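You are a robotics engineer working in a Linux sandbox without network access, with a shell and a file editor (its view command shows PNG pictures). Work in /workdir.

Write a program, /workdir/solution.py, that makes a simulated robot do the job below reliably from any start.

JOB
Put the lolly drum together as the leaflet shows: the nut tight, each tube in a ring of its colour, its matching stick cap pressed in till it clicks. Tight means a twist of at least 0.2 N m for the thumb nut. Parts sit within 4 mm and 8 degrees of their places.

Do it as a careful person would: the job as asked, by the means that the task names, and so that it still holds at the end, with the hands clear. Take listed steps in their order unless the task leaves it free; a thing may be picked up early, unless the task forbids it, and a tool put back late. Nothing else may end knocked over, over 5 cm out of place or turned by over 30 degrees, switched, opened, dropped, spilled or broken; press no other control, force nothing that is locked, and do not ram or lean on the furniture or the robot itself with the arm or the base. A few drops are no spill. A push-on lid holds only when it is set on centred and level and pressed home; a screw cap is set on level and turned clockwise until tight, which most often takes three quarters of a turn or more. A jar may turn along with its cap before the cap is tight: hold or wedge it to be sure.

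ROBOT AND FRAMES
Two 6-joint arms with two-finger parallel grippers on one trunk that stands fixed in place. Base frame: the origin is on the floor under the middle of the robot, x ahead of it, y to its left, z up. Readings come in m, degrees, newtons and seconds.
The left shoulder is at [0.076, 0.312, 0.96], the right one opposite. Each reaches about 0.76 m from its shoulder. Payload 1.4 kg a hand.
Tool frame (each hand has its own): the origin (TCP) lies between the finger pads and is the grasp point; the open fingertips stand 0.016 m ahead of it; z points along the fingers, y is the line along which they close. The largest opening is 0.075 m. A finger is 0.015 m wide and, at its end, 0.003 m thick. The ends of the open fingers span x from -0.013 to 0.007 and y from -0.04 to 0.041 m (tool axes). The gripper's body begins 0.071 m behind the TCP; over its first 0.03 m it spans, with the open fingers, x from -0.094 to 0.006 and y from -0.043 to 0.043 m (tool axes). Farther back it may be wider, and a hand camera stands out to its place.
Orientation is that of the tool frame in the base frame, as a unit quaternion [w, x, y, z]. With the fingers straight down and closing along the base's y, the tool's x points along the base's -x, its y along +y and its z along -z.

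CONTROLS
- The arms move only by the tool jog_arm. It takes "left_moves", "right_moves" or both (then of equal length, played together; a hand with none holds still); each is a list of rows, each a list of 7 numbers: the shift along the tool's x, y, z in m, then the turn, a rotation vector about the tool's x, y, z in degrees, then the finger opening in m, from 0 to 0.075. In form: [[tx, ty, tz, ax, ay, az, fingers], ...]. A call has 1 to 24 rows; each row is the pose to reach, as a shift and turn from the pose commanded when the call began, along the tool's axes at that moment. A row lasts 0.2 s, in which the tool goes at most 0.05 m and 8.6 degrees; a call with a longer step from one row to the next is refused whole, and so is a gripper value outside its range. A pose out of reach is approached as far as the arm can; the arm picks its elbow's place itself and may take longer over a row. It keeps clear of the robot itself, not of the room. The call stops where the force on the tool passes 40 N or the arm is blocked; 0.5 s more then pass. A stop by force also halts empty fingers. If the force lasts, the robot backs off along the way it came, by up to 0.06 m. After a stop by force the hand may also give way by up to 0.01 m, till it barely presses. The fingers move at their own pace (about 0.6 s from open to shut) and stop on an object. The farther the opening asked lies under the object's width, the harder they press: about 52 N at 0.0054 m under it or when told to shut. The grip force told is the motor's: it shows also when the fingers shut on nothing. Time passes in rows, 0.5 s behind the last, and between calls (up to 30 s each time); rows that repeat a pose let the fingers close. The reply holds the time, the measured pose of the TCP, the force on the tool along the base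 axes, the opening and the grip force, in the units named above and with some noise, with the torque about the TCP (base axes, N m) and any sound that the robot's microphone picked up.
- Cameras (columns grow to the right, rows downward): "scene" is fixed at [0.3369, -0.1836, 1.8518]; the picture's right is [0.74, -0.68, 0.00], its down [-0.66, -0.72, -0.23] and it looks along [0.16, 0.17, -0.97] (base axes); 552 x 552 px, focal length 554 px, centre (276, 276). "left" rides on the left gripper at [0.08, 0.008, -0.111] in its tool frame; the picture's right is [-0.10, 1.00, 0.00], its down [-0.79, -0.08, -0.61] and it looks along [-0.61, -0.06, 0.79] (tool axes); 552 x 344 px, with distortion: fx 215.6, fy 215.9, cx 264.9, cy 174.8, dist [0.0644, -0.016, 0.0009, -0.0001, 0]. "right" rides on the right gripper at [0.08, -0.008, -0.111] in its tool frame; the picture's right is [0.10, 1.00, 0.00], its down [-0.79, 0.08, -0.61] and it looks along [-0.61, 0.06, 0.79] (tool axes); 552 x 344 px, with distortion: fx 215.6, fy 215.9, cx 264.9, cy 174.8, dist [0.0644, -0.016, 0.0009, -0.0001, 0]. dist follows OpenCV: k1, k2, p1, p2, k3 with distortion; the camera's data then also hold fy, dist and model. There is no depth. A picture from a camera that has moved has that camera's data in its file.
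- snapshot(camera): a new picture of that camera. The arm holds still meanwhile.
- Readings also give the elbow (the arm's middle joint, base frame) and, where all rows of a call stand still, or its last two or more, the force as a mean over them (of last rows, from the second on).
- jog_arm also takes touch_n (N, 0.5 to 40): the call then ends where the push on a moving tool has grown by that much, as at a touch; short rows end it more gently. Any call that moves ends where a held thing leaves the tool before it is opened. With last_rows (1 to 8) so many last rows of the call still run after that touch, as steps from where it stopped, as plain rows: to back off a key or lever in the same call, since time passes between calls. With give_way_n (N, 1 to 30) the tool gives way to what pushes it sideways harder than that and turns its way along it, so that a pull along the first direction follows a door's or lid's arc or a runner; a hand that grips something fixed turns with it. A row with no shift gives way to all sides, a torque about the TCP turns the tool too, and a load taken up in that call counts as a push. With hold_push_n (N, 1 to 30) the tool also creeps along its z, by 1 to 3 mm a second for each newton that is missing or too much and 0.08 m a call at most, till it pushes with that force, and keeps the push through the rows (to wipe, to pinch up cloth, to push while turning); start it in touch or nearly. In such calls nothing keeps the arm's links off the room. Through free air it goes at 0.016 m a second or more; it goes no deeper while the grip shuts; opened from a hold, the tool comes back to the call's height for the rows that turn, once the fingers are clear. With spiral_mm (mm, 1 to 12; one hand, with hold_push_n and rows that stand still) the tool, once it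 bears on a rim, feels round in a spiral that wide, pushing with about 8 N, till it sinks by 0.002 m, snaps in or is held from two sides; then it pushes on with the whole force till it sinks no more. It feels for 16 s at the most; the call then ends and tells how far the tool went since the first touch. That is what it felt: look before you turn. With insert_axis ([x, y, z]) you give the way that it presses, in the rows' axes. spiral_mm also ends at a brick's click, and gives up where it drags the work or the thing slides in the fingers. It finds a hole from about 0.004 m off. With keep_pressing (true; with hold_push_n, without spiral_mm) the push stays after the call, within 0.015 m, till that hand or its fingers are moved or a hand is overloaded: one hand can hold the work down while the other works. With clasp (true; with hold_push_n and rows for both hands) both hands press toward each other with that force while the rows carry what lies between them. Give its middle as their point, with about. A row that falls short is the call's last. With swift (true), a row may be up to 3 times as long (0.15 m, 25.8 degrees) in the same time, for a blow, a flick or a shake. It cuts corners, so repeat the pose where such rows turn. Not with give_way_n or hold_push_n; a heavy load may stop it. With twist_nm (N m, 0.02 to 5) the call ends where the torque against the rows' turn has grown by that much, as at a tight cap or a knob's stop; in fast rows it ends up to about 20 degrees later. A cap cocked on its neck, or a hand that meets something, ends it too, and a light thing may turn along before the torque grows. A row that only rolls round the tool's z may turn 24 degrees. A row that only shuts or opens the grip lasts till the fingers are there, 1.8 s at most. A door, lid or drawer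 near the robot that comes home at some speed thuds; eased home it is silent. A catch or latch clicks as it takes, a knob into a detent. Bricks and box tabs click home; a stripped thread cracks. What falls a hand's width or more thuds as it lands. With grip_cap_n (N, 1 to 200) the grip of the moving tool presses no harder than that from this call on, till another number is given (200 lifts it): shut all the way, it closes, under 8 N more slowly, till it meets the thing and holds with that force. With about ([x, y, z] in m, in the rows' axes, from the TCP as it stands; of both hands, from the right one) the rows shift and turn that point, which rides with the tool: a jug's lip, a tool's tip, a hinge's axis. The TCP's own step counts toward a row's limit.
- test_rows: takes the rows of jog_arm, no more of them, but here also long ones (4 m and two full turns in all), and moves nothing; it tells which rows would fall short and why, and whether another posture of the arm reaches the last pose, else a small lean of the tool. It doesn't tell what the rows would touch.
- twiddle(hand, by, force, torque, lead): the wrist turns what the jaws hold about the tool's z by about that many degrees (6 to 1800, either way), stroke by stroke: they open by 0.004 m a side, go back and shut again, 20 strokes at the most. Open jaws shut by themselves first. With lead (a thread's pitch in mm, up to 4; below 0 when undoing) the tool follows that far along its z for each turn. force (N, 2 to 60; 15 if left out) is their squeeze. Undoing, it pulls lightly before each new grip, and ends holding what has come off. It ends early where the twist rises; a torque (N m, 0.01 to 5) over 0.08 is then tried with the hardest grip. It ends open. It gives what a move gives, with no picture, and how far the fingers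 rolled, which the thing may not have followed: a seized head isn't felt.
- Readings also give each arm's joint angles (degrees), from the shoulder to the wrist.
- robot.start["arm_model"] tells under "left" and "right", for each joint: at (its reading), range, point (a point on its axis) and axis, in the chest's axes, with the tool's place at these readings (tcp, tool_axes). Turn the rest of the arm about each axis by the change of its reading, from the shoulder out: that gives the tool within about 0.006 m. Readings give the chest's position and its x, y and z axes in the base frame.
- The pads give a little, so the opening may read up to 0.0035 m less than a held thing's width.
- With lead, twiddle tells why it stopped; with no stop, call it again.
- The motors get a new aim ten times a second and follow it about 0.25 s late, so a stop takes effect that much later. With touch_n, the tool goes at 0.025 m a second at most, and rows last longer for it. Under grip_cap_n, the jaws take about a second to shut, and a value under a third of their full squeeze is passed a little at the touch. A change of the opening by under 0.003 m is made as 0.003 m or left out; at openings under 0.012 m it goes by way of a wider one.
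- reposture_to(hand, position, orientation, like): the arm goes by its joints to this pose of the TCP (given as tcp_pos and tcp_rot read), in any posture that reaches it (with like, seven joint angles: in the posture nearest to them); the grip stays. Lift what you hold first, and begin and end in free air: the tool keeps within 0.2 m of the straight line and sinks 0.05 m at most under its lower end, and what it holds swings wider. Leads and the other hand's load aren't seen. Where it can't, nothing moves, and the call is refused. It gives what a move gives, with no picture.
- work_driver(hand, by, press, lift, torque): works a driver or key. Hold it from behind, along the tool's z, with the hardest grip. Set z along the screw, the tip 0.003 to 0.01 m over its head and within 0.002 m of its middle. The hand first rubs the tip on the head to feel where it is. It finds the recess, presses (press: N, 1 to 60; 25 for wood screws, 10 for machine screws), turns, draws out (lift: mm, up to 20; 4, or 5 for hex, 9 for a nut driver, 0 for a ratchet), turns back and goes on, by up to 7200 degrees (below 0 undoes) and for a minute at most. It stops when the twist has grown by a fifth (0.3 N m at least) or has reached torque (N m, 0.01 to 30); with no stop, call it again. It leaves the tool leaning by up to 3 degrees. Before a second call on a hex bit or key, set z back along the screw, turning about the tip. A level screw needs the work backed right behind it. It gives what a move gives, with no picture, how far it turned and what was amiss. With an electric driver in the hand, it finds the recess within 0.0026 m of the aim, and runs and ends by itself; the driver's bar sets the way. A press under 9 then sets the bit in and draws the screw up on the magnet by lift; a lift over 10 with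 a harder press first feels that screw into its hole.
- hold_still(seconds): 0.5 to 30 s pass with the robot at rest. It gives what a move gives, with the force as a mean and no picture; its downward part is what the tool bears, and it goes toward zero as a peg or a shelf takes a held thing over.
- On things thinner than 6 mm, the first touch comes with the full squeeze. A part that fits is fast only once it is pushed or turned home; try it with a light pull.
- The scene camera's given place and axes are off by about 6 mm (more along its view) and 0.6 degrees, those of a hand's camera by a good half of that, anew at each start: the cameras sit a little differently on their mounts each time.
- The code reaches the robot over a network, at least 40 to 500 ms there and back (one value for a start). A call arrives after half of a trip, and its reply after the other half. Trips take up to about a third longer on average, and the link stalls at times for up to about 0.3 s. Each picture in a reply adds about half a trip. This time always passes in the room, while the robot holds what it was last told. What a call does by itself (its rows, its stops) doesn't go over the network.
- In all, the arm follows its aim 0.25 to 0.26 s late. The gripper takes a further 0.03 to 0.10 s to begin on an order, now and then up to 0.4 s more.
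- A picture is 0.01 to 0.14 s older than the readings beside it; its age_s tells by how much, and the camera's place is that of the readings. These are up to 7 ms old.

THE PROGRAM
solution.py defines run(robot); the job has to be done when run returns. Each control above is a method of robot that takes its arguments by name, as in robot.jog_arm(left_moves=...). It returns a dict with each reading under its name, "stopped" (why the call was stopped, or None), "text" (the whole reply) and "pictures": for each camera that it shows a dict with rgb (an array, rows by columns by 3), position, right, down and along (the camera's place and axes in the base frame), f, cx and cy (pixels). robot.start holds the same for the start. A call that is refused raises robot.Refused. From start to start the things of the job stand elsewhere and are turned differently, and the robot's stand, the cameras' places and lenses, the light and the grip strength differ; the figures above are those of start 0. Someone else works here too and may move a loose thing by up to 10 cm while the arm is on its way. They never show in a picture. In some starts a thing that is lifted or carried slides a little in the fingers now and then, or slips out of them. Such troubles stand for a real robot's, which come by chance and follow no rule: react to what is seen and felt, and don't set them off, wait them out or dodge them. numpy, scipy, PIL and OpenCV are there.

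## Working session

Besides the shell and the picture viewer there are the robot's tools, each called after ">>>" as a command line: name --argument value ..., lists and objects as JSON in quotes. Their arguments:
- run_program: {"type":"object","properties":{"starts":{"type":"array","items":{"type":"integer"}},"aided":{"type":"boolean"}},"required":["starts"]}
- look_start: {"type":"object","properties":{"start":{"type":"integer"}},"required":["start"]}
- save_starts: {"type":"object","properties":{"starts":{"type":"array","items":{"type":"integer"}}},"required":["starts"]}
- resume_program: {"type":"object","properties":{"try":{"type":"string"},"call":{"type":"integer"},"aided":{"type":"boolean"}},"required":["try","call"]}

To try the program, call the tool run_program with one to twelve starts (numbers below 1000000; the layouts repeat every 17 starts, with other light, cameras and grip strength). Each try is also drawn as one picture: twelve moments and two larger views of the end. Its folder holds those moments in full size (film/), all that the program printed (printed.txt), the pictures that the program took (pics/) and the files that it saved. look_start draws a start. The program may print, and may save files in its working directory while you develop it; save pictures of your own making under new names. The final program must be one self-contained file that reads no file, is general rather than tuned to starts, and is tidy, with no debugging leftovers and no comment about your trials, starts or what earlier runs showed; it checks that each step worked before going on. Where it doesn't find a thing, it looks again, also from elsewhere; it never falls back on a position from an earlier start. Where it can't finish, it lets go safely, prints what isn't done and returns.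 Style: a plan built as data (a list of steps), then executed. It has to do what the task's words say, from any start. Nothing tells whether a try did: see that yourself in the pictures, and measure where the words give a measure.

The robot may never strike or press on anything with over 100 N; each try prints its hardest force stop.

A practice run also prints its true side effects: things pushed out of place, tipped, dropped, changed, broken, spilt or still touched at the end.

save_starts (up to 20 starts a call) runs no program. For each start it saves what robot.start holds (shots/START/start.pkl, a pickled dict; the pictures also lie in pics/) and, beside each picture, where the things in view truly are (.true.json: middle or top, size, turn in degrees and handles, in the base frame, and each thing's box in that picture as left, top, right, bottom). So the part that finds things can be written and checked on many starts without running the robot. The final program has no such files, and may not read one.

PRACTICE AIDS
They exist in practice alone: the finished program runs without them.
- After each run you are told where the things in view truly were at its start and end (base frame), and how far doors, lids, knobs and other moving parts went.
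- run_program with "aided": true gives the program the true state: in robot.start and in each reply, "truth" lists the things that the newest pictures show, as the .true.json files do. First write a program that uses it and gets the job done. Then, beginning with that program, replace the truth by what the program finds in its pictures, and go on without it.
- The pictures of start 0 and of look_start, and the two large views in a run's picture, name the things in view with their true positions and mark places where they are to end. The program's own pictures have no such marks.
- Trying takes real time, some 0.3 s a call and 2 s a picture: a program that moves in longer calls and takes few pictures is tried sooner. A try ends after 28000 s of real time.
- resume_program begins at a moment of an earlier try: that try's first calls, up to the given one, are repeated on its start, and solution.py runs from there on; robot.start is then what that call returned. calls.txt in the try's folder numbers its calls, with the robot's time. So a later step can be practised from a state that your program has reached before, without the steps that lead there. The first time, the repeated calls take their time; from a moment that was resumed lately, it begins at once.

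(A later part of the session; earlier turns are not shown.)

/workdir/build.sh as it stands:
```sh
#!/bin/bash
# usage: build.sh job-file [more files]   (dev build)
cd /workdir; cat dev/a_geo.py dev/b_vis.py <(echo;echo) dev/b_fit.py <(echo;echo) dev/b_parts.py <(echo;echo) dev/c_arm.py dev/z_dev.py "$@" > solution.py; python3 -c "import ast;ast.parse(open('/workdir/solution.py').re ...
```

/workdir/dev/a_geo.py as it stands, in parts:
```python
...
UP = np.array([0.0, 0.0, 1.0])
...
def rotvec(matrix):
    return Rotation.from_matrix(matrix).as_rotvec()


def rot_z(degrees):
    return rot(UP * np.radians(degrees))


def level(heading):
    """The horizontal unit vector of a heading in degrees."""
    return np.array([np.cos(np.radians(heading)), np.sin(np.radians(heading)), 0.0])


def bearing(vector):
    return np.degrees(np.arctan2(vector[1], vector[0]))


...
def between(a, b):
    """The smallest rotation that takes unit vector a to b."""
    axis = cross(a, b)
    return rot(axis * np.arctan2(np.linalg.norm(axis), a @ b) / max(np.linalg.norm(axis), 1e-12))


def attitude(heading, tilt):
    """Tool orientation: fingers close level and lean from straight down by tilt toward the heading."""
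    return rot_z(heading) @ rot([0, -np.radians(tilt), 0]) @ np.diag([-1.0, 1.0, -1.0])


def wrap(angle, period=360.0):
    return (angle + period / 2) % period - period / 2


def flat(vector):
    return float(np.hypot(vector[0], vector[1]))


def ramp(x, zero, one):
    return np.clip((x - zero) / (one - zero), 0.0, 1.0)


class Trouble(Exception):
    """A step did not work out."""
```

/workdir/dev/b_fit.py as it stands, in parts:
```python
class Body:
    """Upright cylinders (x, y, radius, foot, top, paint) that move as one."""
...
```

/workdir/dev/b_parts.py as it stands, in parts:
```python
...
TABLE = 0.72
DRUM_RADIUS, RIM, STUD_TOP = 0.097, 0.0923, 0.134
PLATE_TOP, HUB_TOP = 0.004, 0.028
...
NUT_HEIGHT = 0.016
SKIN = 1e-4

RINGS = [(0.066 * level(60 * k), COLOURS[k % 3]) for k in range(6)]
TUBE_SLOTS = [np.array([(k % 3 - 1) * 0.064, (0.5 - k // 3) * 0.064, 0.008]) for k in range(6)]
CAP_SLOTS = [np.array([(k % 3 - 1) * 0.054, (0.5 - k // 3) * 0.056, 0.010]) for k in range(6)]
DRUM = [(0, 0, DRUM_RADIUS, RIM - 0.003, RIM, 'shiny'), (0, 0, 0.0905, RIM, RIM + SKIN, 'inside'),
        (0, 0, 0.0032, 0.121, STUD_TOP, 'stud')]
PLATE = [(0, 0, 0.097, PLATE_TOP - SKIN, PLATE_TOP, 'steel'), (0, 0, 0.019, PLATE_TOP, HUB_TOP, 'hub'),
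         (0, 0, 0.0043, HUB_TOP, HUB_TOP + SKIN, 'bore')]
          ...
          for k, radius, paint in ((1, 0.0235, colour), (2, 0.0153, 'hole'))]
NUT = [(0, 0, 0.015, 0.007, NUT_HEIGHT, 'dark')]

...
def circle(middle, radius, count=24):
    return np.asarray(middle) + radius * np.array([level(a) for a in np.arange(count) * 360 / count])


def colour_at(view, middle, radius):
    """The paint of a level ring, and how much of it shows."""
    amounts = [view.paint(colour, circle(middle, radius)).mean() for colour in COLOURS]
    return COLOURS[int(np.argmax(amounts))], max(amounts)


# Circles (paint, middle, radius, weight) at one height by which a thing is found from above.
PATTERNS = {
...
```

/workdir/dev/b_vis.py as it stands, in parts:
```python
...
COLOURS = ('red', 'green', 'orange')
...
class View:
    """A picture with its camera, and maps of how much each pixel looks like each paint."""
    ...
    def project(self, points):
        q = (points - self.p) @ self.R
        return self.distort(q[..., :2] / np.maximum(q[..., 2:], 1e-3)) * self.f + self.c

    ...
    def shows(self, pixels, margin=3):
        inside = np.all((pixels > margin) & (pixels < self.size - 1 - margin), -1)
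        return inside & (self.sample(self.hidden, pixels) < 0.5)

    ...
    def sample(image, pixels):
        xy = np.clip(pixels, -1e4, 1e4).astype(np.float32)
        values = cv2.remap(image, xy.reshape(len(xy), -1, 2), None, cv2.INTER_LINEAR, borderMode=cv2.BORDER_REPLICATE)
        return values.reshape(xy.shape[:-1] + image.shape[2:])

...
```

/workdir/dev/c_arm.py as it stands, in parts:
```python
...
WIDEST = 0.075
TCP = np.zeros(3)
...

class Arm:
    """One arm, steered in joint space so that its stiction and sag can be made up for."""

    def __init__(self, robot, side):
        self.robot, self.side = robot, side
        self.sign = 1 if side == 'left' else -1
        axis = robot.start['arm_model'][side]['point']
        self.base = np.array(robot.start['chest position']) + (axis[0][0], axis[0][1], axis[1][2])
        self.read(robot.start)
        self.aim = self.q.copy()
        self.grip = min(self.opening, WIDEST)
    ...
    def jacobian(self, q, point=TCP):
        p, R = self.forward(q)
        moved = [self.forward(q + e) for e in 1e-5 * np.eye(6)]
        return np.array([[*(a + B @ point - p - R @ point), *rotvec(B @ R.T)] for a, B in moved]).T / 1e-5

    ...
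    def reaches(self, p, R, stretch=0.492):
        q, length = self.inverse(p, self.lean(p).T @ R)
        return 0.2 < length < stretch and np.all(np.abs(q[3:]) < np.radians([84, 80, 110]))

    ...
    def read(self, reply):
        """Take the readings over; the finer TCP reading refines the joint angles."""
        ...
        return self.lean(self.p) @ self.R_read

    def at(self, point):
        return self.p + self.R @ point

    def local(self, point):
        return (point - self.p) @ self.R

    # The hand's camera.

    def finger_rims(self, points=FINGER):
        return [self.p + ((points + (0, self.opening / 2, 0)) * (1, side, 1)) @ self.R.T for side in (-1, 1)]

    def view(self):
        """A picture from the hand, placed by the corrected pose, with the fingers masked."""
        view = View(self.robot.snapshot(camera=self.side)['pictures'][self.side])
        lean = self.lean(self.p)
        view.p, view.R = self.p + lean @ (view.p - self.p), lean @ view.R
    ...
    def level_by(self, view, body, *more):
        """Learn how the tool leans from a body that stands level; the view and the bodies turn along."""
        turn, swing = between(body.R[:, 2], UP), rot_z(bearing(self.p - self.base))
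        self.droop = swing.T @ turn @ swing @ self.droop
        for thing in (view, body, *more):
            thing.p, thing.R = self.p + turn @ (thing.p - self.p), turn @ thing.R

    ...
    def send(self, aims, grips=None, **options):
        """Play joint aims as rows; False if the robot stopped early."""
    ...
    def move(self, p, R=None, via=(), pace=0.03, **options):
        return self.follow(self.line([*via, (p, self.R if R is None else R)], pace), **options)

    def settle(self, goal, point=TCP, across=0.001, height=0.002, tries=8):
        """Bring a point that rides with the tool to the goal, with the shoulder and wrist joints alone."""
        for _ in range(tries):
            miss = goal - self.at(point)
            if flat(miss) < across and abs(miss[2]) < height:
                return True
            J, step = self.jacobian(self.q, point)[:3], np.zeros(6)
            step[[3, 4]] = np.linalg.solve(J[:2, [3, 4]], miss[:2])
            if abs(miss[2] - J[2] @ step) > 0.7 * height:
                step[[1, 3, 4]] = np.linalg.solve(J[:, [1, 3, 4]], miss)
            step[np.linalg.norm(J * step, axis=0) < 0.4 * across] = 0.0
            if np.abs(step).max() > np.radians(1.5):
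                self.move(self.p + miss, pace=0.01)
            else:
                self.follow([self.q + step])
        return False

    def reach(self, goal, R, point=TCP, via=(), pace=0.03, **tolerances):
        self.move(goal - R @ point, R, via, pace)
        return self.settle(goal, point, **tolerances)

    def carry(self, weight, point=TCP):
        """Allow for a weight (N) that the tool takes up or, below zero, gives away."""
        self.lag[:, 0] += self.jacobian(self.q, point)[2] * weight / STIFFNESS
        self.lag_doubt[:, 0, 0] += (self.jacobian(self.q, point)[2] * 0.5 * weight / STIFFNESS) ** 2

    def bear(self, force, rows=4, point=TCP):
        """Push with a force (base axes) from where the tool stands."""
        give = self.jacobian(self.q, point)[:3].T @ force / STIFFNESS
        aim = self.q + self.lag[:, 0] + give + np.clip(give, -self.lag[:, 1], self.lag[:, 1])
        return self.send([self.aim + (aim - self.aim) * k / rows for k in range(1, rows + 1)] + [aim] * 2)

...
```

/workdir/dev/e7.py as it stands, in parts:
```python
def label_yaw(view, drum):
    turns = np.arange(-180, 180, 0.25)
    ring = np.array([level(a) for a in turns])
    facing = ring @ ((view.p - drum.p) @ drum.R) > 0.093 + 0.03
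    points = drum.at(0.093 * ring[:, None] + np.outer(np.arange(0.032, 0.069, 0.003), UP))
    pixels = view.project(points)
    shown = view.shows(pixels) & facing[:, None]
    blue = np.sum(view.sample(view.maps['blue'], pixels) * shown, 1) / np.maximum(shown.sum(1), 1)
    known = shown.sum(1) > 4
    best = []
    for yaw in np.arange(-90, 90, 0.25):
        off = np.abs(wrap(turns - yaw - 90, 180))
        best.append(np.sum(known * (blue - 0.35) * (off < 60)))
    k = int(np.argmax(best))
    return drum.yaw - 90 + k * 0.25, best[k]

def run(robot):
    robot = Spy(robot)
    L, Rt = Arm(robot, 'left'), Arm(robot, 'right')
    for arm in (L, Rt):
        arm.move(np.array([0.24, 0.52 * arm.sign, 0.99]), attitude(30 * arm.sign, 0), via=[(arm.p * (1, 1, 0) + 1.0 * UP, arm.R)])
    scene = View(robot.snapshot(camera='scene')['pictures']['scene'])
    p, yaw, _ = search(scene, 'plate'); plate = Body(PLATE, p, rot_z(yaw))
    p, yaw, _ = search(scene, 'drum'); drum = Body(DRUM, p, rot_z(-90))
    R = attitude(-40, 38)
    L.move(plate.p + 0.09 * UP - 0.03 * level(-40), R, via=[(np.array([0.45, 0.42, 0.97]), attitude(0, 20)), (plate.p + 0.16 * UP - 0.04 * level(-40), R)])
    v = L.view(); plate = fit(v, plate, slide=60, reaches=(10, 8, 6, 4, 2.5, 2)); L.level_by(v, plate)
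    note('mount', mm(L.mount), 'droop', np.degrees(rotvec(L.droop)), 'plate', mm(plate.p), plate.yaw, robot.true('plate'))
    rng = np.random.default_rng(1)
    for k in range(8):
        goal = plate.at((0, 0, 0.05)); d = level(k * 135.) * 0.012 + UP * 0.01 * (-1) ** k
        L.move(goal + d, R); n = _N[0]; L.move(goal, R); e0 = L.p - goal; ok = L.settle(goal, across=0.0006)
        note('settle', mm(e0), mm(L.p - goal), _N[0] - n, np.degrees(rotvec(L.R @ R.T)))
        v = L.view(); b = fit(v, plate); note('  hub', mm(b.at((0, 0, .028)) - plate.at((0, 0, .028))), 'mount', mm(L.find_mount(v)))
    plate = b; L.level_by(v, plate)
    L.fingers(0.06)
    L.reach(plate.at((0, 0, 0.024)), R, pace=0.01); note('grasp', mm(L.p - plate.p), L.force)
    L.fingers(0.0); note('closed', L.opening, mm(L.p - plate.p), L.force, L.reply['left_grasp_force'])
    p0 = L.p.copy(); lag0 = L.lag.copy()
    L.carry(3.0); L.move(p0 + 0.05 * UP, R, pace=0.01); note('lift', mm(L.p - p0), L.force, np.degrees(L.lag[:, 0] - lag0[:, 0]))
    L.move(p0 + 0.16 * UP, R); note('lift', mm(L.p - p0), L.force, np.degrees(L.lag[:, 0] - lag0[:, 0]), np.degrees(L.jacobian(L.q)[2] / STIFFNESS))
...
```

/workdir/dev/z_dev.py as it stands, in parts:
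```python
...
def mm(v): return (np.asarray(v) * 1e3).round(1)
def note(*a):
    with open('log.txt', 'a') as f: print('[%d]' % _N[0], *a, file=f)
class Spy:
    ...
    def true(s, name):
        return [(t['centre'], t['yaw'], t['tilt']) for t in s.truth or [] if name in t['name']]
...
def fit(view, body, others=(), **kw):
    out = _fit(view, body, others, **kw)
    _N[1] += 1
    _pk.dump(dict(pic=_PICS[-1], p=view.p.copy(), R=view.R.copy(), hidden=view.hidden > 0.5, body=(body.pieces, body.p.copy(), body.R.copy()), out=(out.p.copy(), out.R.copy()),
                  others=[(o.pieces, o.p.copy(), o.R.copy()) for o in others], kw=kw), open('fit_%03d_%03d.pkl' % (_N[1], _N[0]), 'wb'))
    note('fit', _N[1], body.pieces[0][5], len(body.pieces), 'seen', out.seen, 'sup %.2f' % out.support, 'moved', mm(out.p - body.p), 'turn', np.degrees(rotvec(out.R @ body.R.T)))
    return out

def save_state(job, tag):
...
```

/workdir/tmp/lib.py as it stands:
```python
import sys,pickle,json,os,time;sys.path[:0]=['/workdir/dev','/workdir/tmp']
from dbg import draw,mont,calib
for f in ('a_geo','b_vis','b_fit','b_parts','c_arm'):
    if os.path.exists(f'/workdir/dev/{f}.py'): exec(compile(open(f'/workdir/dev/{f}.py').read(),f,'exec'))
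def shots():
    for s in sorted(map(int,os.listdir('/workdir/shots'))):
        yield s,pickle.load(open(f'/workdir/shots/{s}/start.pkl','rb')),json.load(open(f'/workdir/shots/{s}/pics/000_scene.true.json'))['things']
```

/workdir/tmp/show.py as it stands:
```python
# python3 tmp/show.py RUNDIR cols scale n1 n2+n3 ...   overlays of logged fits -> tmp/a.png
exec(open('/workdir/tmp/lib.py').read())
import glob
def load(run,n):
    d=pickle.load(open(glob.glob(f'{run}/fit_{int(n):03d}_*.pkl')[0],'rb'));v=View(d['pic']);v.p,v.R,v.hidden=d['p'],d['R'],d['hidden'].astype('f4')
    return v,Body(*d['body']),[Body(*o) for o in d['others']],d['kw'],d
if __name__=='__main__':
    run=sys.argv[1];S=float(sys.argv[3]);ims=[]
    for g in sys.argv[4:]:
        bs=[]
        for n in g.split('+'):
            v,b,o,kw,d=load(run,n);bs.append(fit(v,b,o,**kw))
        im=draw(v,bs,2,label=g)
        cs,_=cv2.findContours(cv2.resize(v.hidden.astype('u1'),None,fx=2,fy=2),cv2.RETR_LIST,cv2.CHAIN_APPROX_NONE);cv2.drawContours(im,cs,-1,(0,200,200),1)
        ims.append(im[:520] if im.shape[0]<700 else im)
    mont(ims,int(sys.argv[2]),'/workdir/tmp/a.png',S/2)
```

View /workdir/tmp/a.png

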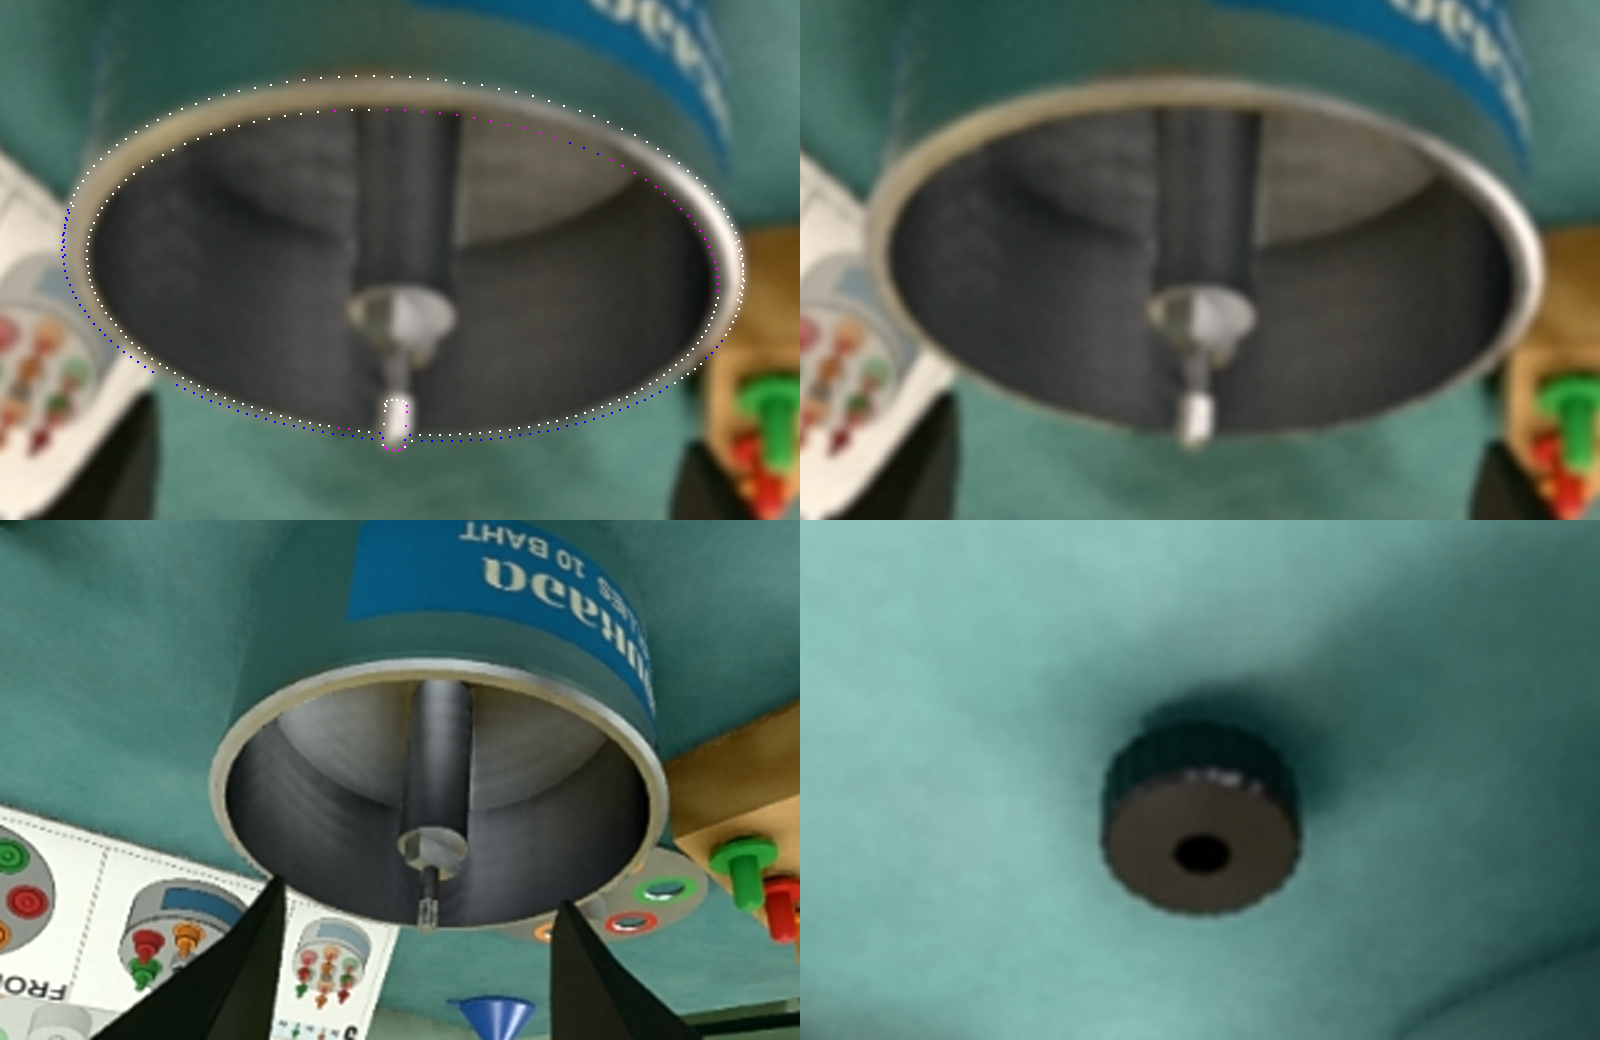

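```bash
cd /workdir && python3 - <<'EOF'
s=open('/workdir/dev/b_parts.py').read()
s=s[:s.index('# Circles (paint')]
s=s.replace("NUT = [(0, 0, 0.015, 0.007, NUT_HEIGHT, 'dark')]","NUT = [(0, 0, 0.015, 0.007, NUT_HEIGHT, 'dark'), (0, 0, 0.0042, NUT_HEIGHT, NUT_HEIGHT + SKIN, 'bore'),\n       (0, 0, 0.01, 0, 0.007, 'blind')]")
s+='''def label_yaw(view, drum):
    """The drum's yaw from its two blue labels, whose middles lie across the key of the post."""
    turns = np.arange(-180, 180, 0.25)
    ring = circle((0, 0, 0), 1.0, len(turns)) @ rot_z(-180).T
    pixels = view.project(drum.at(0.093 * ring[:, None] + np.outer(np.arange(0.032, 0.069, 0.003), UP)))
    shown = view.shows(pixels) & (ring @ ((view.p - drum.p) @ drum.R) > 0.123)[:, None]
    blue = np.sum(view.sample(view.maps['blue'], pixels) * shown, 1) / np.maximum(shown.sum(1), 1)
    evidence = (shown.sum(1) > 4) * (blue - 0.35)
    yaws = np.arange(-90, 90, 0.25)
    scores = (np.abs(wrap(turns - yaws[:, None] - 90, 180)) < 60) @ evidence
    if scores.max() < 8:
        raise Trouble("the drum's label does not show")
    return drum.yaw + yaws[scores.argmax()]


# Things are found from above by circles (paint, middle, radius, weight) at one height.
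DRUM_MARKS = [('steel', TCP, 0.094, 0.5), ('steel', TCP, 0.06, 0.5), ('table', TCP, 0.08, -1), ('steel', TCP, 0.108, -0.5),
              ('painted', TCP, 0.066, -1), ('bright', TCP, 0.094, 1), ('bright', TCP, 0.102, -1)]
NUT_MARKS = [('table', TCP, 0.024, 1), ('table', TCP, 0.008, -1), ('painted', TCP, 0.008, -1),
             ('bright', TCP, 0.024, 1), ('bright', TCP, 0.009, -1)]
RING_MARK = ((0.0195, 1), (0.006, -0.5), (0.031, -0.5))
TUBE_MARK = ((0.0135, 1), (0.003, -0.33), (0.025, -0.67))
CAP_MARK = ((0.011, 0.5), (0.003, 0.5), (0.023, -1))


def marks(spots, mark):
    return [(paint, spot, radius, weight / len(spots)) for spot, paint in spots for radius, weight in mark]


def search(view, marks, height, taken=(), yaws=(0.0,), zone=((0.37, 0.80), (-0.45, 0.50)), cell=0.002):
    """The best place on the table for a pattern, outside the circles taken: middle, yaw and score."""
    border = int(0.12 / cell)
    x, y = np.meshgrid(*(np.arange(low - border * cell, high + border * cell, cell) for low, high in zone), indexing='ij')
    pixels = view.project(np.stack([x, y, np.full_like(x, TABLE + height)], -1))
    shown, rings = view.shows(pixels), {}
    for paint, radius in {(mark[0], mark[2]) for mark in marks}:
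        span = np.arange(-int(radius / cell) - 2, int(radius / cell) + 3)
        kernel = ramp(np.abs(np.hypot(*np.meshgrid(span, span)) - radius / cell), 1.5, 0.5)
        rings[paint, radius] = cv2.filter2D(view.sample(view.maps[paint], pixels) * shown, -1, kernel / kernel.sum())
    x, y = x[border:-border, border:-border], y[border:-border, border:-border]
    barred = sum((np.hypot(x - p[0], y - p[1]) < radius for p, radius in taken), np.zeros(x.shape, np.float32))
    best = (None, 0.0, -np.inf)
    for yaw in yaws:
        score = -9 * barred
        for paint, middle, radius, weight in marks:
            i, j = border + np.rint(rot_z(yaw) @ middle / cell).astype(int)[:2]
            score += weight * rings[paint, radius][i:i + x.shape[0], j:j + x.shape[1]]
        if score.max() > best[2]:
            best = (np.array([x.flat[score.argmax()], y.flat[score.argmax()], TABLE]), yaw, score.max())
    return best
'''
s=s.replace("TCP","MIDDLE").replace("SKIN = 1e-4","SKIN = 1e-4\nMIDDLE = np.zeros(3)")
open('/workdir/dev/b_parts.py','w').write(s)
s=open('/workdir/dev/c_arm.py').read()
s=s.replace('''    def settle(self''','''    def travel(self, p, R, height):
        """Up to a height, across, and down to a pose."""
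        over = [np.array([*spot[:2], max(spot[2], height)]) for spot in (self.p, p)]
        if not self.move(p, R, via=[(over[0], self.R), (over[1], R)]):
            raise Trouble(f'the {self.side} arm met something on its way')

    def settle(self''')
s=s.replace('''

class Arm:''','''
# Balls (tool x, y, z and radius) that enclose the camera, the gripper's body and the roots of the fingers.
HAND_BALLS = np.array([(80, 0, -111, 20), (45, 0, -130, 20), (-20, 0, -100, 28), (-5, 45, -70, 16), (-5, -45, -70, 16),
                       (-75, 30, -80, 20), (-75, -30, -80, 20), (-44, 0, -170, 40)]) / 1000
FINGER_BALLS = np.array([(0, 2, 8, 8), (0, 5, -20, 9), (-28, 3, -20, 9), (-5, 10, -45, 13), (-50, 5, -45, 11)]) / 1000


def clearance(p, R, opening, posts):
    """How far the hand in a pose keeps from upright cylinders (x, y, radius, top)."""
    fingers = FINGER_BALLS + (0, opening / 2, 0, 0)
    balls = np.vstack([HAND_BALLS, fingers, fingers * (1, -1, 1, 1)])
    middles = p + balls[:, :3] @ R.T
    across = np.linalg.norm(middles[:, None, :2] - posts[:, :2], axis=2) - posts[:, 2]
    above = middles[:, 2:] - posts[:, 3]
    gap = np.hypot(np.maximum(across, 0), np.maximum(above, 0)) + np.minimum(np.maximum(across, above), 0)
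    return float(np.min(gap - balls[:, 3:]))


class Arm:''')
open('/workdir/dev/c_arm.py','w').write(s)
EOF
cat > dev/d_job.py <<'EOF'
# ---------------------------------------------------------------- the job

CLEAR = 0.96
HALF_TURN = np.arange(-180, 0, 3.0)
RACKS = {'tubes': (TUBE_SLOTS, TUBE_MARK, 0.1, 0.0135, (0.0975, 0.065)), 'caps': (CAP_SLOTS, CAP_MARK, 0.067, 0.011, (0.08, 0.052))}
WIDE = dict(slide=60, reaches=(10, 8, 6, 4, 2.5, 2))


class Job:
    """What is known of the things on the table, and the steps of the work."""

    def __init__(self, robot):
        self.robot = robot
        self.left, self.right = Arm(robot, 'left'), Arm(robot, 'right')
        self.things = {}
        self.stock = {}
        self.filled = {}
        self.done = set()

    # Finding things.

    def park(self, arm):
        spot = np.array([0.24, 0.52 * arm.sign, 0.99])
        if flat(arm.p - spot) > 0.03:
            arm.travel(spot, attitude(30 * arm.sign, 0), 0.99)

    def survey(self):
        """With the arms out of the way, find all things in the scene camera's picture."""
        self.park(self.left)
        self.park(self.right)
        view = View(self.robot.snapshot(camera='scene')['pictures']['scene'])
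        taken = []

        def find(name, pieces, pattern, height, least, radius, yaws=(0.0,)):
            p, yaw, score = search(view, pattern, height, [(spot, r + radius) for spot, r in taken], yaws)
            note('survey', name, mm(p), yaw, round(score, 2))  #DEV
            if score < least:
                raise Trouble(f'the {name} cannot be found')
            taken.append((p, radius))
            self.things[name] = Body(pieces, p, rot_z(yaw))
        if 'plate' in self.done:
            find('plate', PLATE, marks(RINGS, RING_MARK), RIM + PLATE_TOP, 0.3, 0.09, HALF_TURN)
            self.things['drum'] = Body(DRUM, self.things['plate'].p, self.things['plate'].R)
            self.things['plate'].p = self.things['drum'].at((0, 0, RIM))
        else:
            find('drum', DRUM, DRUM_MARKS, RIM, 0.6, 0.09)
            find('plate', PLATE, marks(RINGS, RING_MARK), PLATE_TOP, 0.4, 0.09, HALF_TURN)
        for name, (slots, mark, height, radius, _) in RACKS.items():
            if name not in self.stock:
                find(name, [], marks([(slot, 'painted') for slot in slots], mark), height, 0.2, 0.055, HALF_TURN)
                rack = self.things[name]
                colours = [colour_at(view, rack.at((*slot[:2], height)), radius)[0] for slot in slots]
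                note(name, colours)  #DEV
                if sorted(colours) != sorted(2 * COLOURS):
                    raise Trouble(f'the colours of the {name} cannot be told')
                self.stock[name] = dict(enumerate(colours))
            elif self.stock[name]:
                spots = [(slots[k], colour) for k, colour in self.stock[name].items()]
                find(name, [], marks(spots, mark), height, 0.2, 0.055, self.things[name].yaw + np.arange(-45, 46, 3.0))
        if 'nut' not in self.done:
            find('nut', NUT, NUT_MARKS, NUT_HEIGHT, 0.6, 0.012)

    def posts(self, but=()):
        """Upright cylinders (x, y, radius, top) round the things on the table."""
        found = [(*self.things['drum'].p[:2], DRUM_RADIUS, TABLE + RIM + PLATE_TOP), (*self.things['drum'].p[:2], 0.019, TABLE + 0.137)]
        found = [] if 'drum' in but else found
        for name, top, block in (('tubes', 0.1, 0.041), ('caps', 0.093, 0.055)):
            for k, slot in enumerate(RACKS[name][0]):
                spot = self.things[name].at(slot)[:2]
                found.append((*spot, 0.04, TABLE + block))
                if k in self.stock[name] and (name, k) not in but:
                    found.append((*spot, 0.017, TABLE + top))
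        return np.array(found)

    def choose(self, arm, spot, opening, posts, tilts, also=lambda heading, tilt: True):
        """The heading and tilt with which a hand best works at a spot: steep, roomy and within reach."""
        ahead, options = bearing(spot - arm.base), []
        for tilt in tilts:
            for heading in ahead + np.arange(-90, 91, 7.5):
                R = attitude(heading, tilt)
                if arm.reaches(spot, R) and arm.reaches(spot + 0.04 * UP, R) and also(heading, tilt):
                    lack = max(0.022 - clearance(spot, R, opening, posts), 0.0)
                    options.append((tilt + 0.05 * abs(heading - ahead) + 1500 * lack, heading, tilt, lack))
        if not options:
            raise Trouble(f'the {arm.side} arm cannot reach')
        note('choose', arm.side, mm(spot), np.round(min(options), 3))  #DEV
        return min(options)[1:3]

    def sight(self, arm, body, others=(), least=0.5, levels=True, **options):
        """Where a thing stands as the hand's camera shows it."""
        view = arm.view()
        found = fit(view, body, others, **options)
        if found.support < least or found.seen < 20 or found.tilt > 10:
            raise Trouble(f'the {arm.side} hand does not see what it expects')
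        if levels:
            arm.level_by(view, found)
        return found, view

    def grasp(self, arm, body, grip, heading, tilt, opening, width, others=(), **options):
        """Come down on a thing by sight and shut the fingers with the TCP at grip (its own axes)."""
        R = attitude(heading, tilt)
        arm.grip = WIDEST if arm.mount is None else opening
        arm.travel(body.at(grip) + 0.065 * UP - 0.02 * level(heading), R, CLEAR)
        body, _ = self.sight(arm, body, others, **{**WIDE, **options})
        arm.grip = opening
        arm.move(body.at(grip) + 0.009 * UP, R, via=[(body.at(grip) + 0.045 * UP, R)], pace=0.015)
        body, _ = self.sight(arm, body, others, **{'slide': 12, **options})
        arm.reach(body.at(grip), R, pace=0.006, across=0.0015, height=0.0015)
        note('grasp', mm(arm.p - body.at(grip)), arm.force)  #DEV
        arm.fingers(0.0)
        note('shut', mm(arm.p - body.at(grip)), arm.opening, arm.force)  #DEV
        if abs(arm.opening - width) > 0.004:
            raise Trouble('the fingers did not close on the part')
        return Body(body.pieces, arm.local(body.p) * (1, 0, 1), arm.R.T @ body.R)

    # The plate.

    def watch_drum(self):
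        """Set the right camera beside the drum and find the drum with its yaw."""
        arm, drum = self.right, self.things['drum']
        heading = bearing(drum.p - arm.base) + 30
        arm.grip = WIDEST
        arm.travel(drum.p + 0.21 * UP - 0.15 * level(heading), attitude(heading, 36), CLEAR)
        drum, view = self.sight(arm, drum, least=0.35, yaw=0.01, **WIDE)
        drum.R = rot_z(label_yaw(view, drum))
        return drum

    def fit_plate(self):
        arm, plate = self.left, self.things['plate']
        drum = self.watch_drum()
        grip, turn = np.array([0, 0, HUB_TOP - 0.004]), wrap(drum.yaw - plate.yaw, 180)
        heading, tilt = self.choose(arm, plate.at(grip), 0.06, self.posts(), range(24, 56, 2),
                                    lambda h, t: arm.reaches(drum.at(grip) + (STUD_TOP + 0.02) * UP, attitude(h + turn, t)))
        held = self.grasp(arm, plate, grip, heading, tilt, 0.06, 0.038)
        arm.carry(3.0)
        arm.move(arm.p + 0.03 * UP, pace=0.008)
        drum = self.watch_drum()
        R = rot_z(drum.yaw + wrap(arm.placed(held).yaw + turn - drum.yaw + 90, 180) - 90 - wrap(arm.placed(held).yaw + turn - drum.yaw, 180)) @ held.R.T
        arm.travel(drum.at((0, 0, STUD_TOP + 0.025)) - R @ held.p, R, TABLE + STUD_TOP + 0.055)
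        seen, slide = arm.placed(held), 40
        for attempt in range(12):
            view = self.right.view()
            seen = fit(view, seen, slide=slide, reaches=(8, 6, 4, 2.5, 2))
            if seen.support < 0.4:
                raise Trouble('the plate is not where the hand should hold it')
            off = seen.p - drum.at((0, 0, RIM))
            twist = rot_z(seen.yaw + wrap(drum.yaw - seen.yaw, 180)) @ seen.R.T
            note('plate off', mm(off), np.degrees(rotvec(twist)), self.robot.true('plate'))  #DEV
            if off[2] < 0.004 and flat(off) < 0.005:
                break
            before, slide = arm.placed(held), 12
            above = off[2] > STUD_TOP - RIM + 0.002
            if above and (flat(off) > 0.0012 or off[2] > 0.055 or np.linalg.norm(rotvec(twist)) > np.radians(1.5)) and attempt < 5:
                arm.reach(before.p - off + 0.049 * UP, twist @ arm.R, held.p, pace=0.01, across=0.0007, height=0.003)
            else:
                if not above:
                    arm.reach(before.p - off * (1, 1, 0) + 0.006 * UP, twist @ arm.R, held.p, pace=0.005, tries=2)
                arm.lower(before.p[2] - off[2], held.p)
            after = arm.placed(held)
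            seen = Body(PLATE, seen.p + after.p - before.p, after.R @ before.R.T @ seen.R)
        else:
            raise Trouble('the plate does not go down over the post')
        arm.carry(-3.0)
        self.let_go(arm, 0.06)
        self.done.add('plate')
        self.things['plate'] = Body(PLATE, self.things['drum'].at((0, 0, RIM)), seen.R)
        self.in_left = arm.placed(held)

    def let_go(self, arm, opening, rise=0.05):
        arm.relax()
        arm.fingers(opening)
        arm.move(arm.p + rise * UP, pace=0.015)
EOF
python3 - <<'EOF'
s=open('/workdir/dev/c_arm.py').read()
s=s.replace('''    # The hand's camera.
''','''    def placed(self, held):
        """A body given in tool axes, in base axes."""
        return Body(held.pieces, self.at(held.p), self.R @ held.R)

    # The hand's camera.
''').replace('''    def carry(self''','''    def lower(self, floor, point=TCP, beyond=0.008):
        """Let a point that rides with the tool straight down to a height, shaking it where it catches."""
        self.move(self.p + (floor - beyond - self.at(point)[2]) * UP, pace=0.005, free=False)
        for radius in (0.003, 0.006):
            if self.at(point)[2] < floor + 0.003:
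                break
            note('shake', mm(self.at(point)[2] - floor), self.force)  #DEV
            self.shake(radius, point)
        note('lowered', mm(self.at(point)[2] - floor), self.force)  #DEV
        return self.at(point)[2] < floor + 0.003

    def shake(self, radius, point=TCP):
        """Circle the wrist's aim, out and in again, so that a caught part finds its way."""
        steer = np.zeros((6, 2))
        steer[[3, 4]] = np.linalg.inv(self.jacobian(self.q, point)[:2, [3, 4]])
        turns = np.arange(1, 19)
        self.send([self.aim + steer @ level(60 * k)[:2] * radius * min(k, 18 - k, 4) / 4 for k in turns])

    def relax(self):
        """Stop pushing: aim where the joints stand."""
        self.send([(self.aim + self.q + self.lag[:, 0]) / 2, self.q + self.lag[:, 0]])

    def carry(self''')
open('/workdir/dev/c_arm.py','w').write(s)
s=open('/workdir/dev/d_job.py').read()
a=s.index("        R = rot_z(drum.yaw + wrap(arm.placed");b=s.index("\n",a)
s=s[:a]+"        R = rot_z(wrap(drum.yaw - arm.placed(held).yaw, 180)) @ between(arm.placed(held).R[:, 2], UP) @ arm.R"+s[b:]
s=s.replace("        self.in_left = arm.placed(held)\n","")
open('/workdir/dev/d_job.py','w').write(s)
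EOF
cat > dev/e8.py <<'EOF'
def run(robot):
    robot = Spy(robot); job = Job(robot)
    job.survey(); job.fit_plate(); save_state(job, 'plate')
    L, Rt = job.left, job.right
    plate = job.things['plate']; nut = job.things['nut']
    plate, v = job.sight(L, plate, **WIDE); note('plate L', mm(plate.p), robot.true('plate'))
    stud = plate.at((0, 0, STUD_TOP - RIM))
    grip = np.array([0, 0, 0.0185])
    ahead = bearing(stud - L.base)
    heading, tilt = job.choose(L, nut.at(grip), 0.05, job.posts(), range(16, 56, 2), lambda h, t: all(L.reaches(stud + 0.035 * UP, attitude(ahead + d, t)) for d in (-30, 30)))
    grip = grip - 0.004 * level(heading)
    held = job.grasp(L, nut, grip, heading, tilt, 0.05, 0.030, levels=False, tilt_=0.5) if 0 else None
    R = attitude(heading, tilt); L.grip = 0.05
    L.travel(nut.at(grip) + 0.065 * UP - 0.02 * level(heading), R, CLEAR)
    o = dict(levels=False, tilt=0.5, yaw=0.01)
    nut, _ = job.sight(L, nut, **WIDE, **o)
    L.move(nut.at(grip) + 0.012 * UP, R, pace=0.015)
    nut, _ = job.sight(L, nut, slide=12, **o); note('nut', mm(nut.p), robot.true('nut'))
    L.reach(nut.at(grip), R, pace=0.006, across=0.0015, height=0.0015); note('at', mm(L.p - nut.p), L.force)
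    L.bear(np.array([0, 0, -3.0])); note('touch', mm(L.p - nut.p), L.force); L.relax(); note('relaxed', mm(L.p - nut.p), L.force)
    nut, _ = job.sight(L, nut, slide=12, **o); note('nut', mm(nut.p), mm(L.p - nut.p))
    L.fingers(0.0); note('shut', L.opening, mm(L.p - nut.p), L.force)
    held = Body(NUT, L.local(nut.p) * (1, 0, 1), L.R.T @ nut.R)
    R = attitude(ahead + 30, tilt)
    L.travel(stud + 0.015 * UP - R @ held.p, R, 0.9)
    for k in range(2):
        v = L.view(); n = fit(v, L.placed(held), shift=(.003,) * 3, tilt=1, yaw=.01); plate = fit(v, plate, [n], slide=12); L.level_by(v, plate, n)
        note('nut in hand', mm(L.local(n.p)), mm(held.p)); stud = plate.at((0, 0, STUD_TOP - RIM))
        L.reach(stud + 0.005 * UP, R, held.p, pace=0.006, across=0.0007); note(mm(L.at(held.p) - stud), robot.true('nut'))
    Rt.view()
    job.held, job.plate_l, job.tilt, job.ahead = held, plate, tilt, ahead
    save_state(job, 'nut')
    L.move(L.p - 0.016 * UP, pace=0.003, free=False); note('down', mm(L.at(held.p) - stud), L.force); Rt.view(); note(robot.true('nut'))
    dz = -0.011
    for stroke in range(8):
        for a in (15, 0, -15, -30):
            R = attitude(ahead + a, tilt)
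            L.move(stud + dz * UP - R @ held.p, R, pace=0.02, free=False)
            note('turn', a, mm(L.at(held.p) - stud), np.degrees(rotvec(L.R @ R.T)), L.force, (L.torque * 100), L.opening)
        Rt.view(); note(robot.true('nut'), robot.true('lolly drum'))
        z = L.at(held.p)[2] - stud[2]
        L.relax(); L.fingers(0.05)
        path = [(stud + z * UP - attitude(ahead + a, tilt) @ held.p, attitude(ahead + a, tilt)) for a in (-15, 0, 15, 30)]
        L.move(*path[-1], via=path[:-1]); L.settle(stud + z * UP, held.p, across=0.0015, height=0.0015); L.fingers(0.0); dz = z - 0.004
        note('regrip', mm(L.at(held.p) - stud), L.opening)
    job.let_go(L, 0.05); L.view()
EOF
./build.sh dev/d_job.py dev/e8.py
```

```text
(no output)
```

>>> run_program --starts '[7]' --aided true

```text
start 7: the program ran to its end; ended at 213 s after 145 calls; force stops 0; side effects: none; picture: runs/012_start7/film.png
truly, at the start (base frame, m): lolly drum middle [0.589, 0.055, 0.787], turned -84.0 degrees; drum plate middle [0.664, 0.293, 0.734], turned -89.0 degrees; red lolly tube middle [0.531, -0.14, 0.774], turned -71.0 degrees; green lolly tube middle [0.471, -0.16, 0.774], turned -71.0 degrees; orange lolly tube middle [0.552, -0.2, 0.774], turned -71.0 degrees; red lolly tube middle [0.512, -0.281, 0.774], turned -71.0 degrees; green lolly tube middle [0.572, -0.261, 0.774], turned -71.0 degrees; orange lolly tube middle [0.491, -0.221, 0.774], turned -71.0 degrees; thumb nut middle [0.424, 0.028, 0.728], turned -70.0 degrees; red stick cap middle [0.441, 0.219, 0.771], turned -100.0 degrees; green stick cap middle [0.496, 0.21, 0.771], turned -100.0 degrees; orange stick cap middle [0.46, 0.326, 0.771], turned -100.0 degrees; red stick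 cap middle [0.506, 0.263, 0.771], turned -100.0 degrees; green stick cap middle [0.45, 0.273, 0.771], turned -100.0 degrees; orange stick cap middle [0.515, 0.316, 0.771], turned -100.0 degrees; stick holder middle [0.478, 0.268, 0.747], turned -100.0 degrees
truly, at the end (base frame, m): lolly drum middle [0.589, 0.055, 0.787], turned -84.0 degrees; drum plate middle [0.589, 0.056, 0.826], turned -82.0 degrees; red lolly tube middle [0.531, -0.14, 0.774], turned -71.0 degrees; green lolly tube middle [0.471, -0.16, 0.774], turned -71.0 degrees; orange lolly tube middle [0.552, -0.2, 0.774], turned -71.0 degrees; red lolly tube middle [0.512, -0.281, 0.774], turned -71.0 degrees; green lolly tube middle [0.572, -0.261, 0.774], turned -71.0 degrees; orange lolly tube middle [0.491, -0.221, 0.774], turned -71.0 degrees; thumb nut middle [0.589, 0.055, 0.854], turned -138.0 degrees; red stick cap middle [0.441, 0.219, 0.771], turned -100.0 degrees; green stick cap middle [0.496, 0.21, 0.771], turned -100.0 degrees; orange stick cap middle [0.46, 0.326, 0.771], turned -100.0 degrees; red stick cap middle [0.506, 0.263, 0.771], turned -100.0 degrees; green stick cap middle [0.45, 0.273, 0.771], turned -100.0 degrees; orange stick cap middle [0.515, 0.316, 0.771], turned -100.0 degrees; tube holder middle [0.521, -0.211, 0.74], turned -71.0 degrees
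```

```bash
cd /workdir && cat runs/012_start7/log.txt | cut -c1-170 | awk '/turn (15|0|-15) \[/ {c++; if(c>6) next} {print}'; python3 tmp/show.py runs/012_start7 3 1.0 9 10 11 12+13 14+15; cp tmp/a.png tmp/b.png; ls runs/012_start7/pics/*.png | tail -12 | tr '\n' ' '
```

```text
[3] survey drum [588.  58. 720.] 0.0 1.16
[3] survey plate [664. 294. 720.] -90.0 0.89
[3] survey tubes [ 516. -200.  720.] -72.0 0.57
[3] tubes ['red', 'orange', 'green', 'green', 'orange', 'red']
[3] survey caps [478. 270. 720.] -99.0 0.49
[3] caps ['orange', 'red', 'green', 'orange', 'green', 'red']
[3] survey nut [422.  34. 720.] 0.0 1.24
[6] fit 1 shiny 3 seen 206 sup 0.61 moved [ 2.4  4.9 10. ] turn [ 0.7 -0.8 -0. ]
[6] choose left [664. 294. 744.] [ 46.2 -45.6  44.    0. ]
[9] fit 2 steel 15 seen 659 sup 0.97 moved [ 1.9 -1.4  7.8] turn [-0.5 -1.5  1.3]
[11] fit 3 steel 15 seen 918 sup 0.94 moved [-0.1 -0.8  0.3] turn [-0.1 -0.   0. ]
[13] grasp [ 0.1  0.3 -0.9] [ 7.5  1.4 -1.9]
[14] shut [-0.4  0.2 -0.4] 0.0376 [-5.9 -0.6  0.2]
[17] fit 4 shiny 3 seen 213 sup 0.63 moved [1.  0.8 7.5] turn [ 0.3 -0.1 -0. ]
[19] fit 5 steel 15 seen 311 sup 0.73 moved [ 2.2 11.  -4.9] turn [ 1.5 -0.1 -1.2]
[19] plate off [-5.2 11.5 57.4] [-1.7 -1.4  1.9] [([0.583, 0.064, 0.885], -84.0, 2)]
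[26] fit 6 steel 15 seen 328 sup 0.70 moved [-1.6 -3.9 -0.5] turn [-0.1  0.2  0.2]
[26] plate off [-1.4 -3.8 49.9] [ 0.7 -0.2 -0.2] [([0.588, 0.051, 0.877], -82.0, 1)]
[33] fit 7 steel 15 seen 338 sup 0.70 moved [-0.5 -0.4  0.6] turn [-0.1  0.  -0. ]
[33] plate off [-1.  -0.5 47.7] [ 0.  -0.  -0.5] [([0.588, 0.054, 0.875], -82.0, 0)]
[34] lowered -1.9 [1.1 0.3 1.5]
[35] fit 8 steel 15 seen 412 sup 0.73 moved [1.1 2.3 0.8] turn [ 0.5  0.2 -0.1]
[35] plate off [ 1.3  1.7 -1.2] [-0.5  0.2 -0.6] [([0.59, 0.055, 0.826], -82.0, 0)]
[38] STATE plate
[39] fit 9 steel 15 seen 625 sup 0.93 moved [-0.1 -7.3 11.6] turn [-1.7 -0.1  1.2]
[39] plate L [587.5  52.2 823.9] [([0.59, 0.055, 0.826], -82.0, 0)]
[39] choose left [422.   34.  738.5] [ 36.  -36.3  36.    0. ]
[41] fit 10 dark 3 seen 56 sup 0.88 moved [  0.8 -13.3   6.4] turn [-0. -0.  0.]
[43] fit 11 dark 3 seen 69 sup 0.83 moved [-1.4 -2.1  1.1] turn [-0. -0.  0.]
[43] nut [421.4  18.6 727.5] [([0.424, 0.028, 0.728], -70.0, 0)]
[44] at [-2.3  3.4 17.9] [-2.   2.9  2. ]
[45] touch [-2.2  4.  16.5] [0.  0.2 5. ]
[46] relaxed [-1.8  3.6 18.2] [-1.1  1.8 -1. ]
[47] fit 12 dark 3 seen 69 sup 0.78 moved [0.3 0.3 1.2] turn [-0. -0.  0.]
[47] nut [421.7  19.  728.7] [-2.1  3.2 17. ]
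[48] shut 0.0281 [-1.7  3.7 16.8] [-0.7  0.5  0.4]
[50] fit 13 dark 3 seen 31 sup 0.67 moved [-0.7 -0.7 -0.2] turn [-0.  -0.1 -0. ]
[50] fit 14 steel 15 seen 662 sup 0.91 moved [ 3.1 -1.2 -2.9] turn [-0.3 -0.8  0.6]
[50] nut in hand [ 7.7 -0.6 15.5] [ 6.9 -0.  15.7]
[59] [ 0.8 -1.3  4.8] [([0.587, 0.054, 0.866], -29.0, 1)]
[60] fit 15 dark 3 seen 36 sup 0.75 moved [-1.1 -0.5 -0.5] turn [ 0.  -0.1 -0. ]
[60] fit 16 steel 15 seen 685 sup 0.91 moved [-0.1 -0.7  1.2] turn [-0.1 -0.  -0.1]
[60] nut in hand [ 8.1 -0.4 15.5] [ 6.9 -0.  15.7]
[66] [0.5 0.4 5.6] [([0.587, 0.055, 0.869], -28.0, 0)]
[67] STATE nut
[68] down [ 2.9  0.4 -8.1] [ 3.6 -2.1  2.9]
[69] [([0.589, 0.055, 0.855], -28.0, 0)]
[70] turn 15 [ 2.8  0.5 -6.9] [-0.  -0.8 -0. ] [ 1.6 -1.6 -1.3] [12. -3.  9.] 0.0281
[71] turn 0 [ 2.   0.2 -8.3] [-0.1 -0.5  0. ] [-5.   1.3  3.3] [12.  2. 10.] 0.0281
[72] turn -15 [ 1.4 -0.1 -8.3] [-0.2 -0.4  0.4] [-7.8  4.2  0. ] [-14. -15.   4.] 0.0281
[73] turn -30 [ 1.2  0.3 -8.6] [-0.4 -0.3  0.6] [-9.3  2.5 -0.1] [-5. -2.  8.] 0.0281
[74] [([0.589, 0.055, 0.855], -86.0, 0)] [([0.589, 0.055, 0.787], -84.0, 0)]
[78] regrip [ 1.4 -1.4 -7.7] 0.0293
[79] turn 15 [ 2.1  0.5 -6.8] [-0.2 -0.4  0.8] [ 5.2 -2.8  0.7] [-7. -2.  9.] 0.0293
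[80] turn 0 [ 1.8  0.4 -8. ] [-0.3 -0.4  0.6] [0.9 0.  3.7] [ 5. 21. 12.] 0.0289
[81] turn -15 [ 0.9  0.6 -8. ] [-0.2 -0.2  0.6] [-6.5  1.7  0.8] [ 4.  6. 11.] 0.0289
[82] turn -30 [ 0.6  0.8 -8.7] [-0.3 -0.2  0.8] [-7.4  2.5 -0.1] [ 3. 17. 11.] 0.0289
[83] [([0.589, 0.055, 0.855], -146.0, 0)] [([0.589, 0.055, 0.787], -84.0, 0)]
[87] regrip [ 0.5 -1.5 -8.2] 0.0281
[91] turn -30 [ 0.2  1.3 -8.9] [-0.4 -0.1  0.9] [-7.3  0.8 -0.3] [ 6.  9. 10.] 0.0277
[92] [([0.589, 0.055, 0.855], 153.0, 0)] [([0.589, 0.055, 0.787], -84.0, 0)]
[96] regrip [ 1.  -1.8 -8.7] 0.0277
[100] turn -30 [ 0.6  0.9 -9.5] [-0.1  0.   0.4] [-8.7  2.3  0.5] [ -6. -13.   4.] 0.0277
[101] [([0.589, 0.055, 0.855], 95.0, 0)] [([0.589, 0.055, 0.787], -84.0, 0)]
[105] regrip [ 0.4 -1.6 -9.7] 0.0289
[109] turn -30 [  0.    1.  -10.8] [0.  0.1 0.7] [-7.9  2.6  0.2] [ -5. -10.  13.] 0.0289
[110] [([0.589, 0.055, 0.854], 36.0, 0)] [([0.589, 0.055, 0.787], -84.0, 0)]
[114] regrip [ -0.1  -1.5 -11. ] 0.0281
[118] turn -30 [ -0.5   1.1 -12. ] [-0.3  0.2  0.7] [-7.4  3.2 -0.2] [-10.   2.  10.] 0.0281
[119] [([0.589, 0.055, 0.854], -25.0, 0)] [([0.589, 0.055, 0.787], -84.0, 0)]
[123] regrip [  0.1  -1.8 -12. ] 0.0277
[127] turn -30 [ -0.1   1.5 -12.8] [ 0.1 -0.   0.7] [-7.7  2.7  0.4] [  3. -11.   4.] 0.0274
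[128] [([0.589, 0.055, 0.854], -81.0, 0)] [([0.589, 0.055, 0.787], -84.0, 0)]
[132] regrip [  0.6  -1.5 -12.4] 0.0289
[136] turn -30 [  0.2   1.  -13.5] [-0.   0.1  0.7] [-8.3  2.6  0.1] [-1. -5.  8.] 0.0289
[137] [([0.589, 0.055, 0.854], -140.0, 0)] [([0.589, 0.055, 0.787], -84.0, 0)]
[141] regrip [  1.3  -1.3 -13.1] 0.0289
runs/012_start7/pics/072_left.png runs/012_start7/pics/080_right.png runs/012_start7/pics/083_right.png runs/012_start7/pics/089_right.png runs/012_start7/pics/100_right.png runs/012_start7/pics/111_right.png runs/012_start7/pics/122_right.png runs/012_start7/pics/133_right.png runs/012_start7/pics/144_right.png runs/012_start7/pics/154_right.png runs/012_start7/pics/164_right.png runs/012_start7/pics/173_left.png 
```

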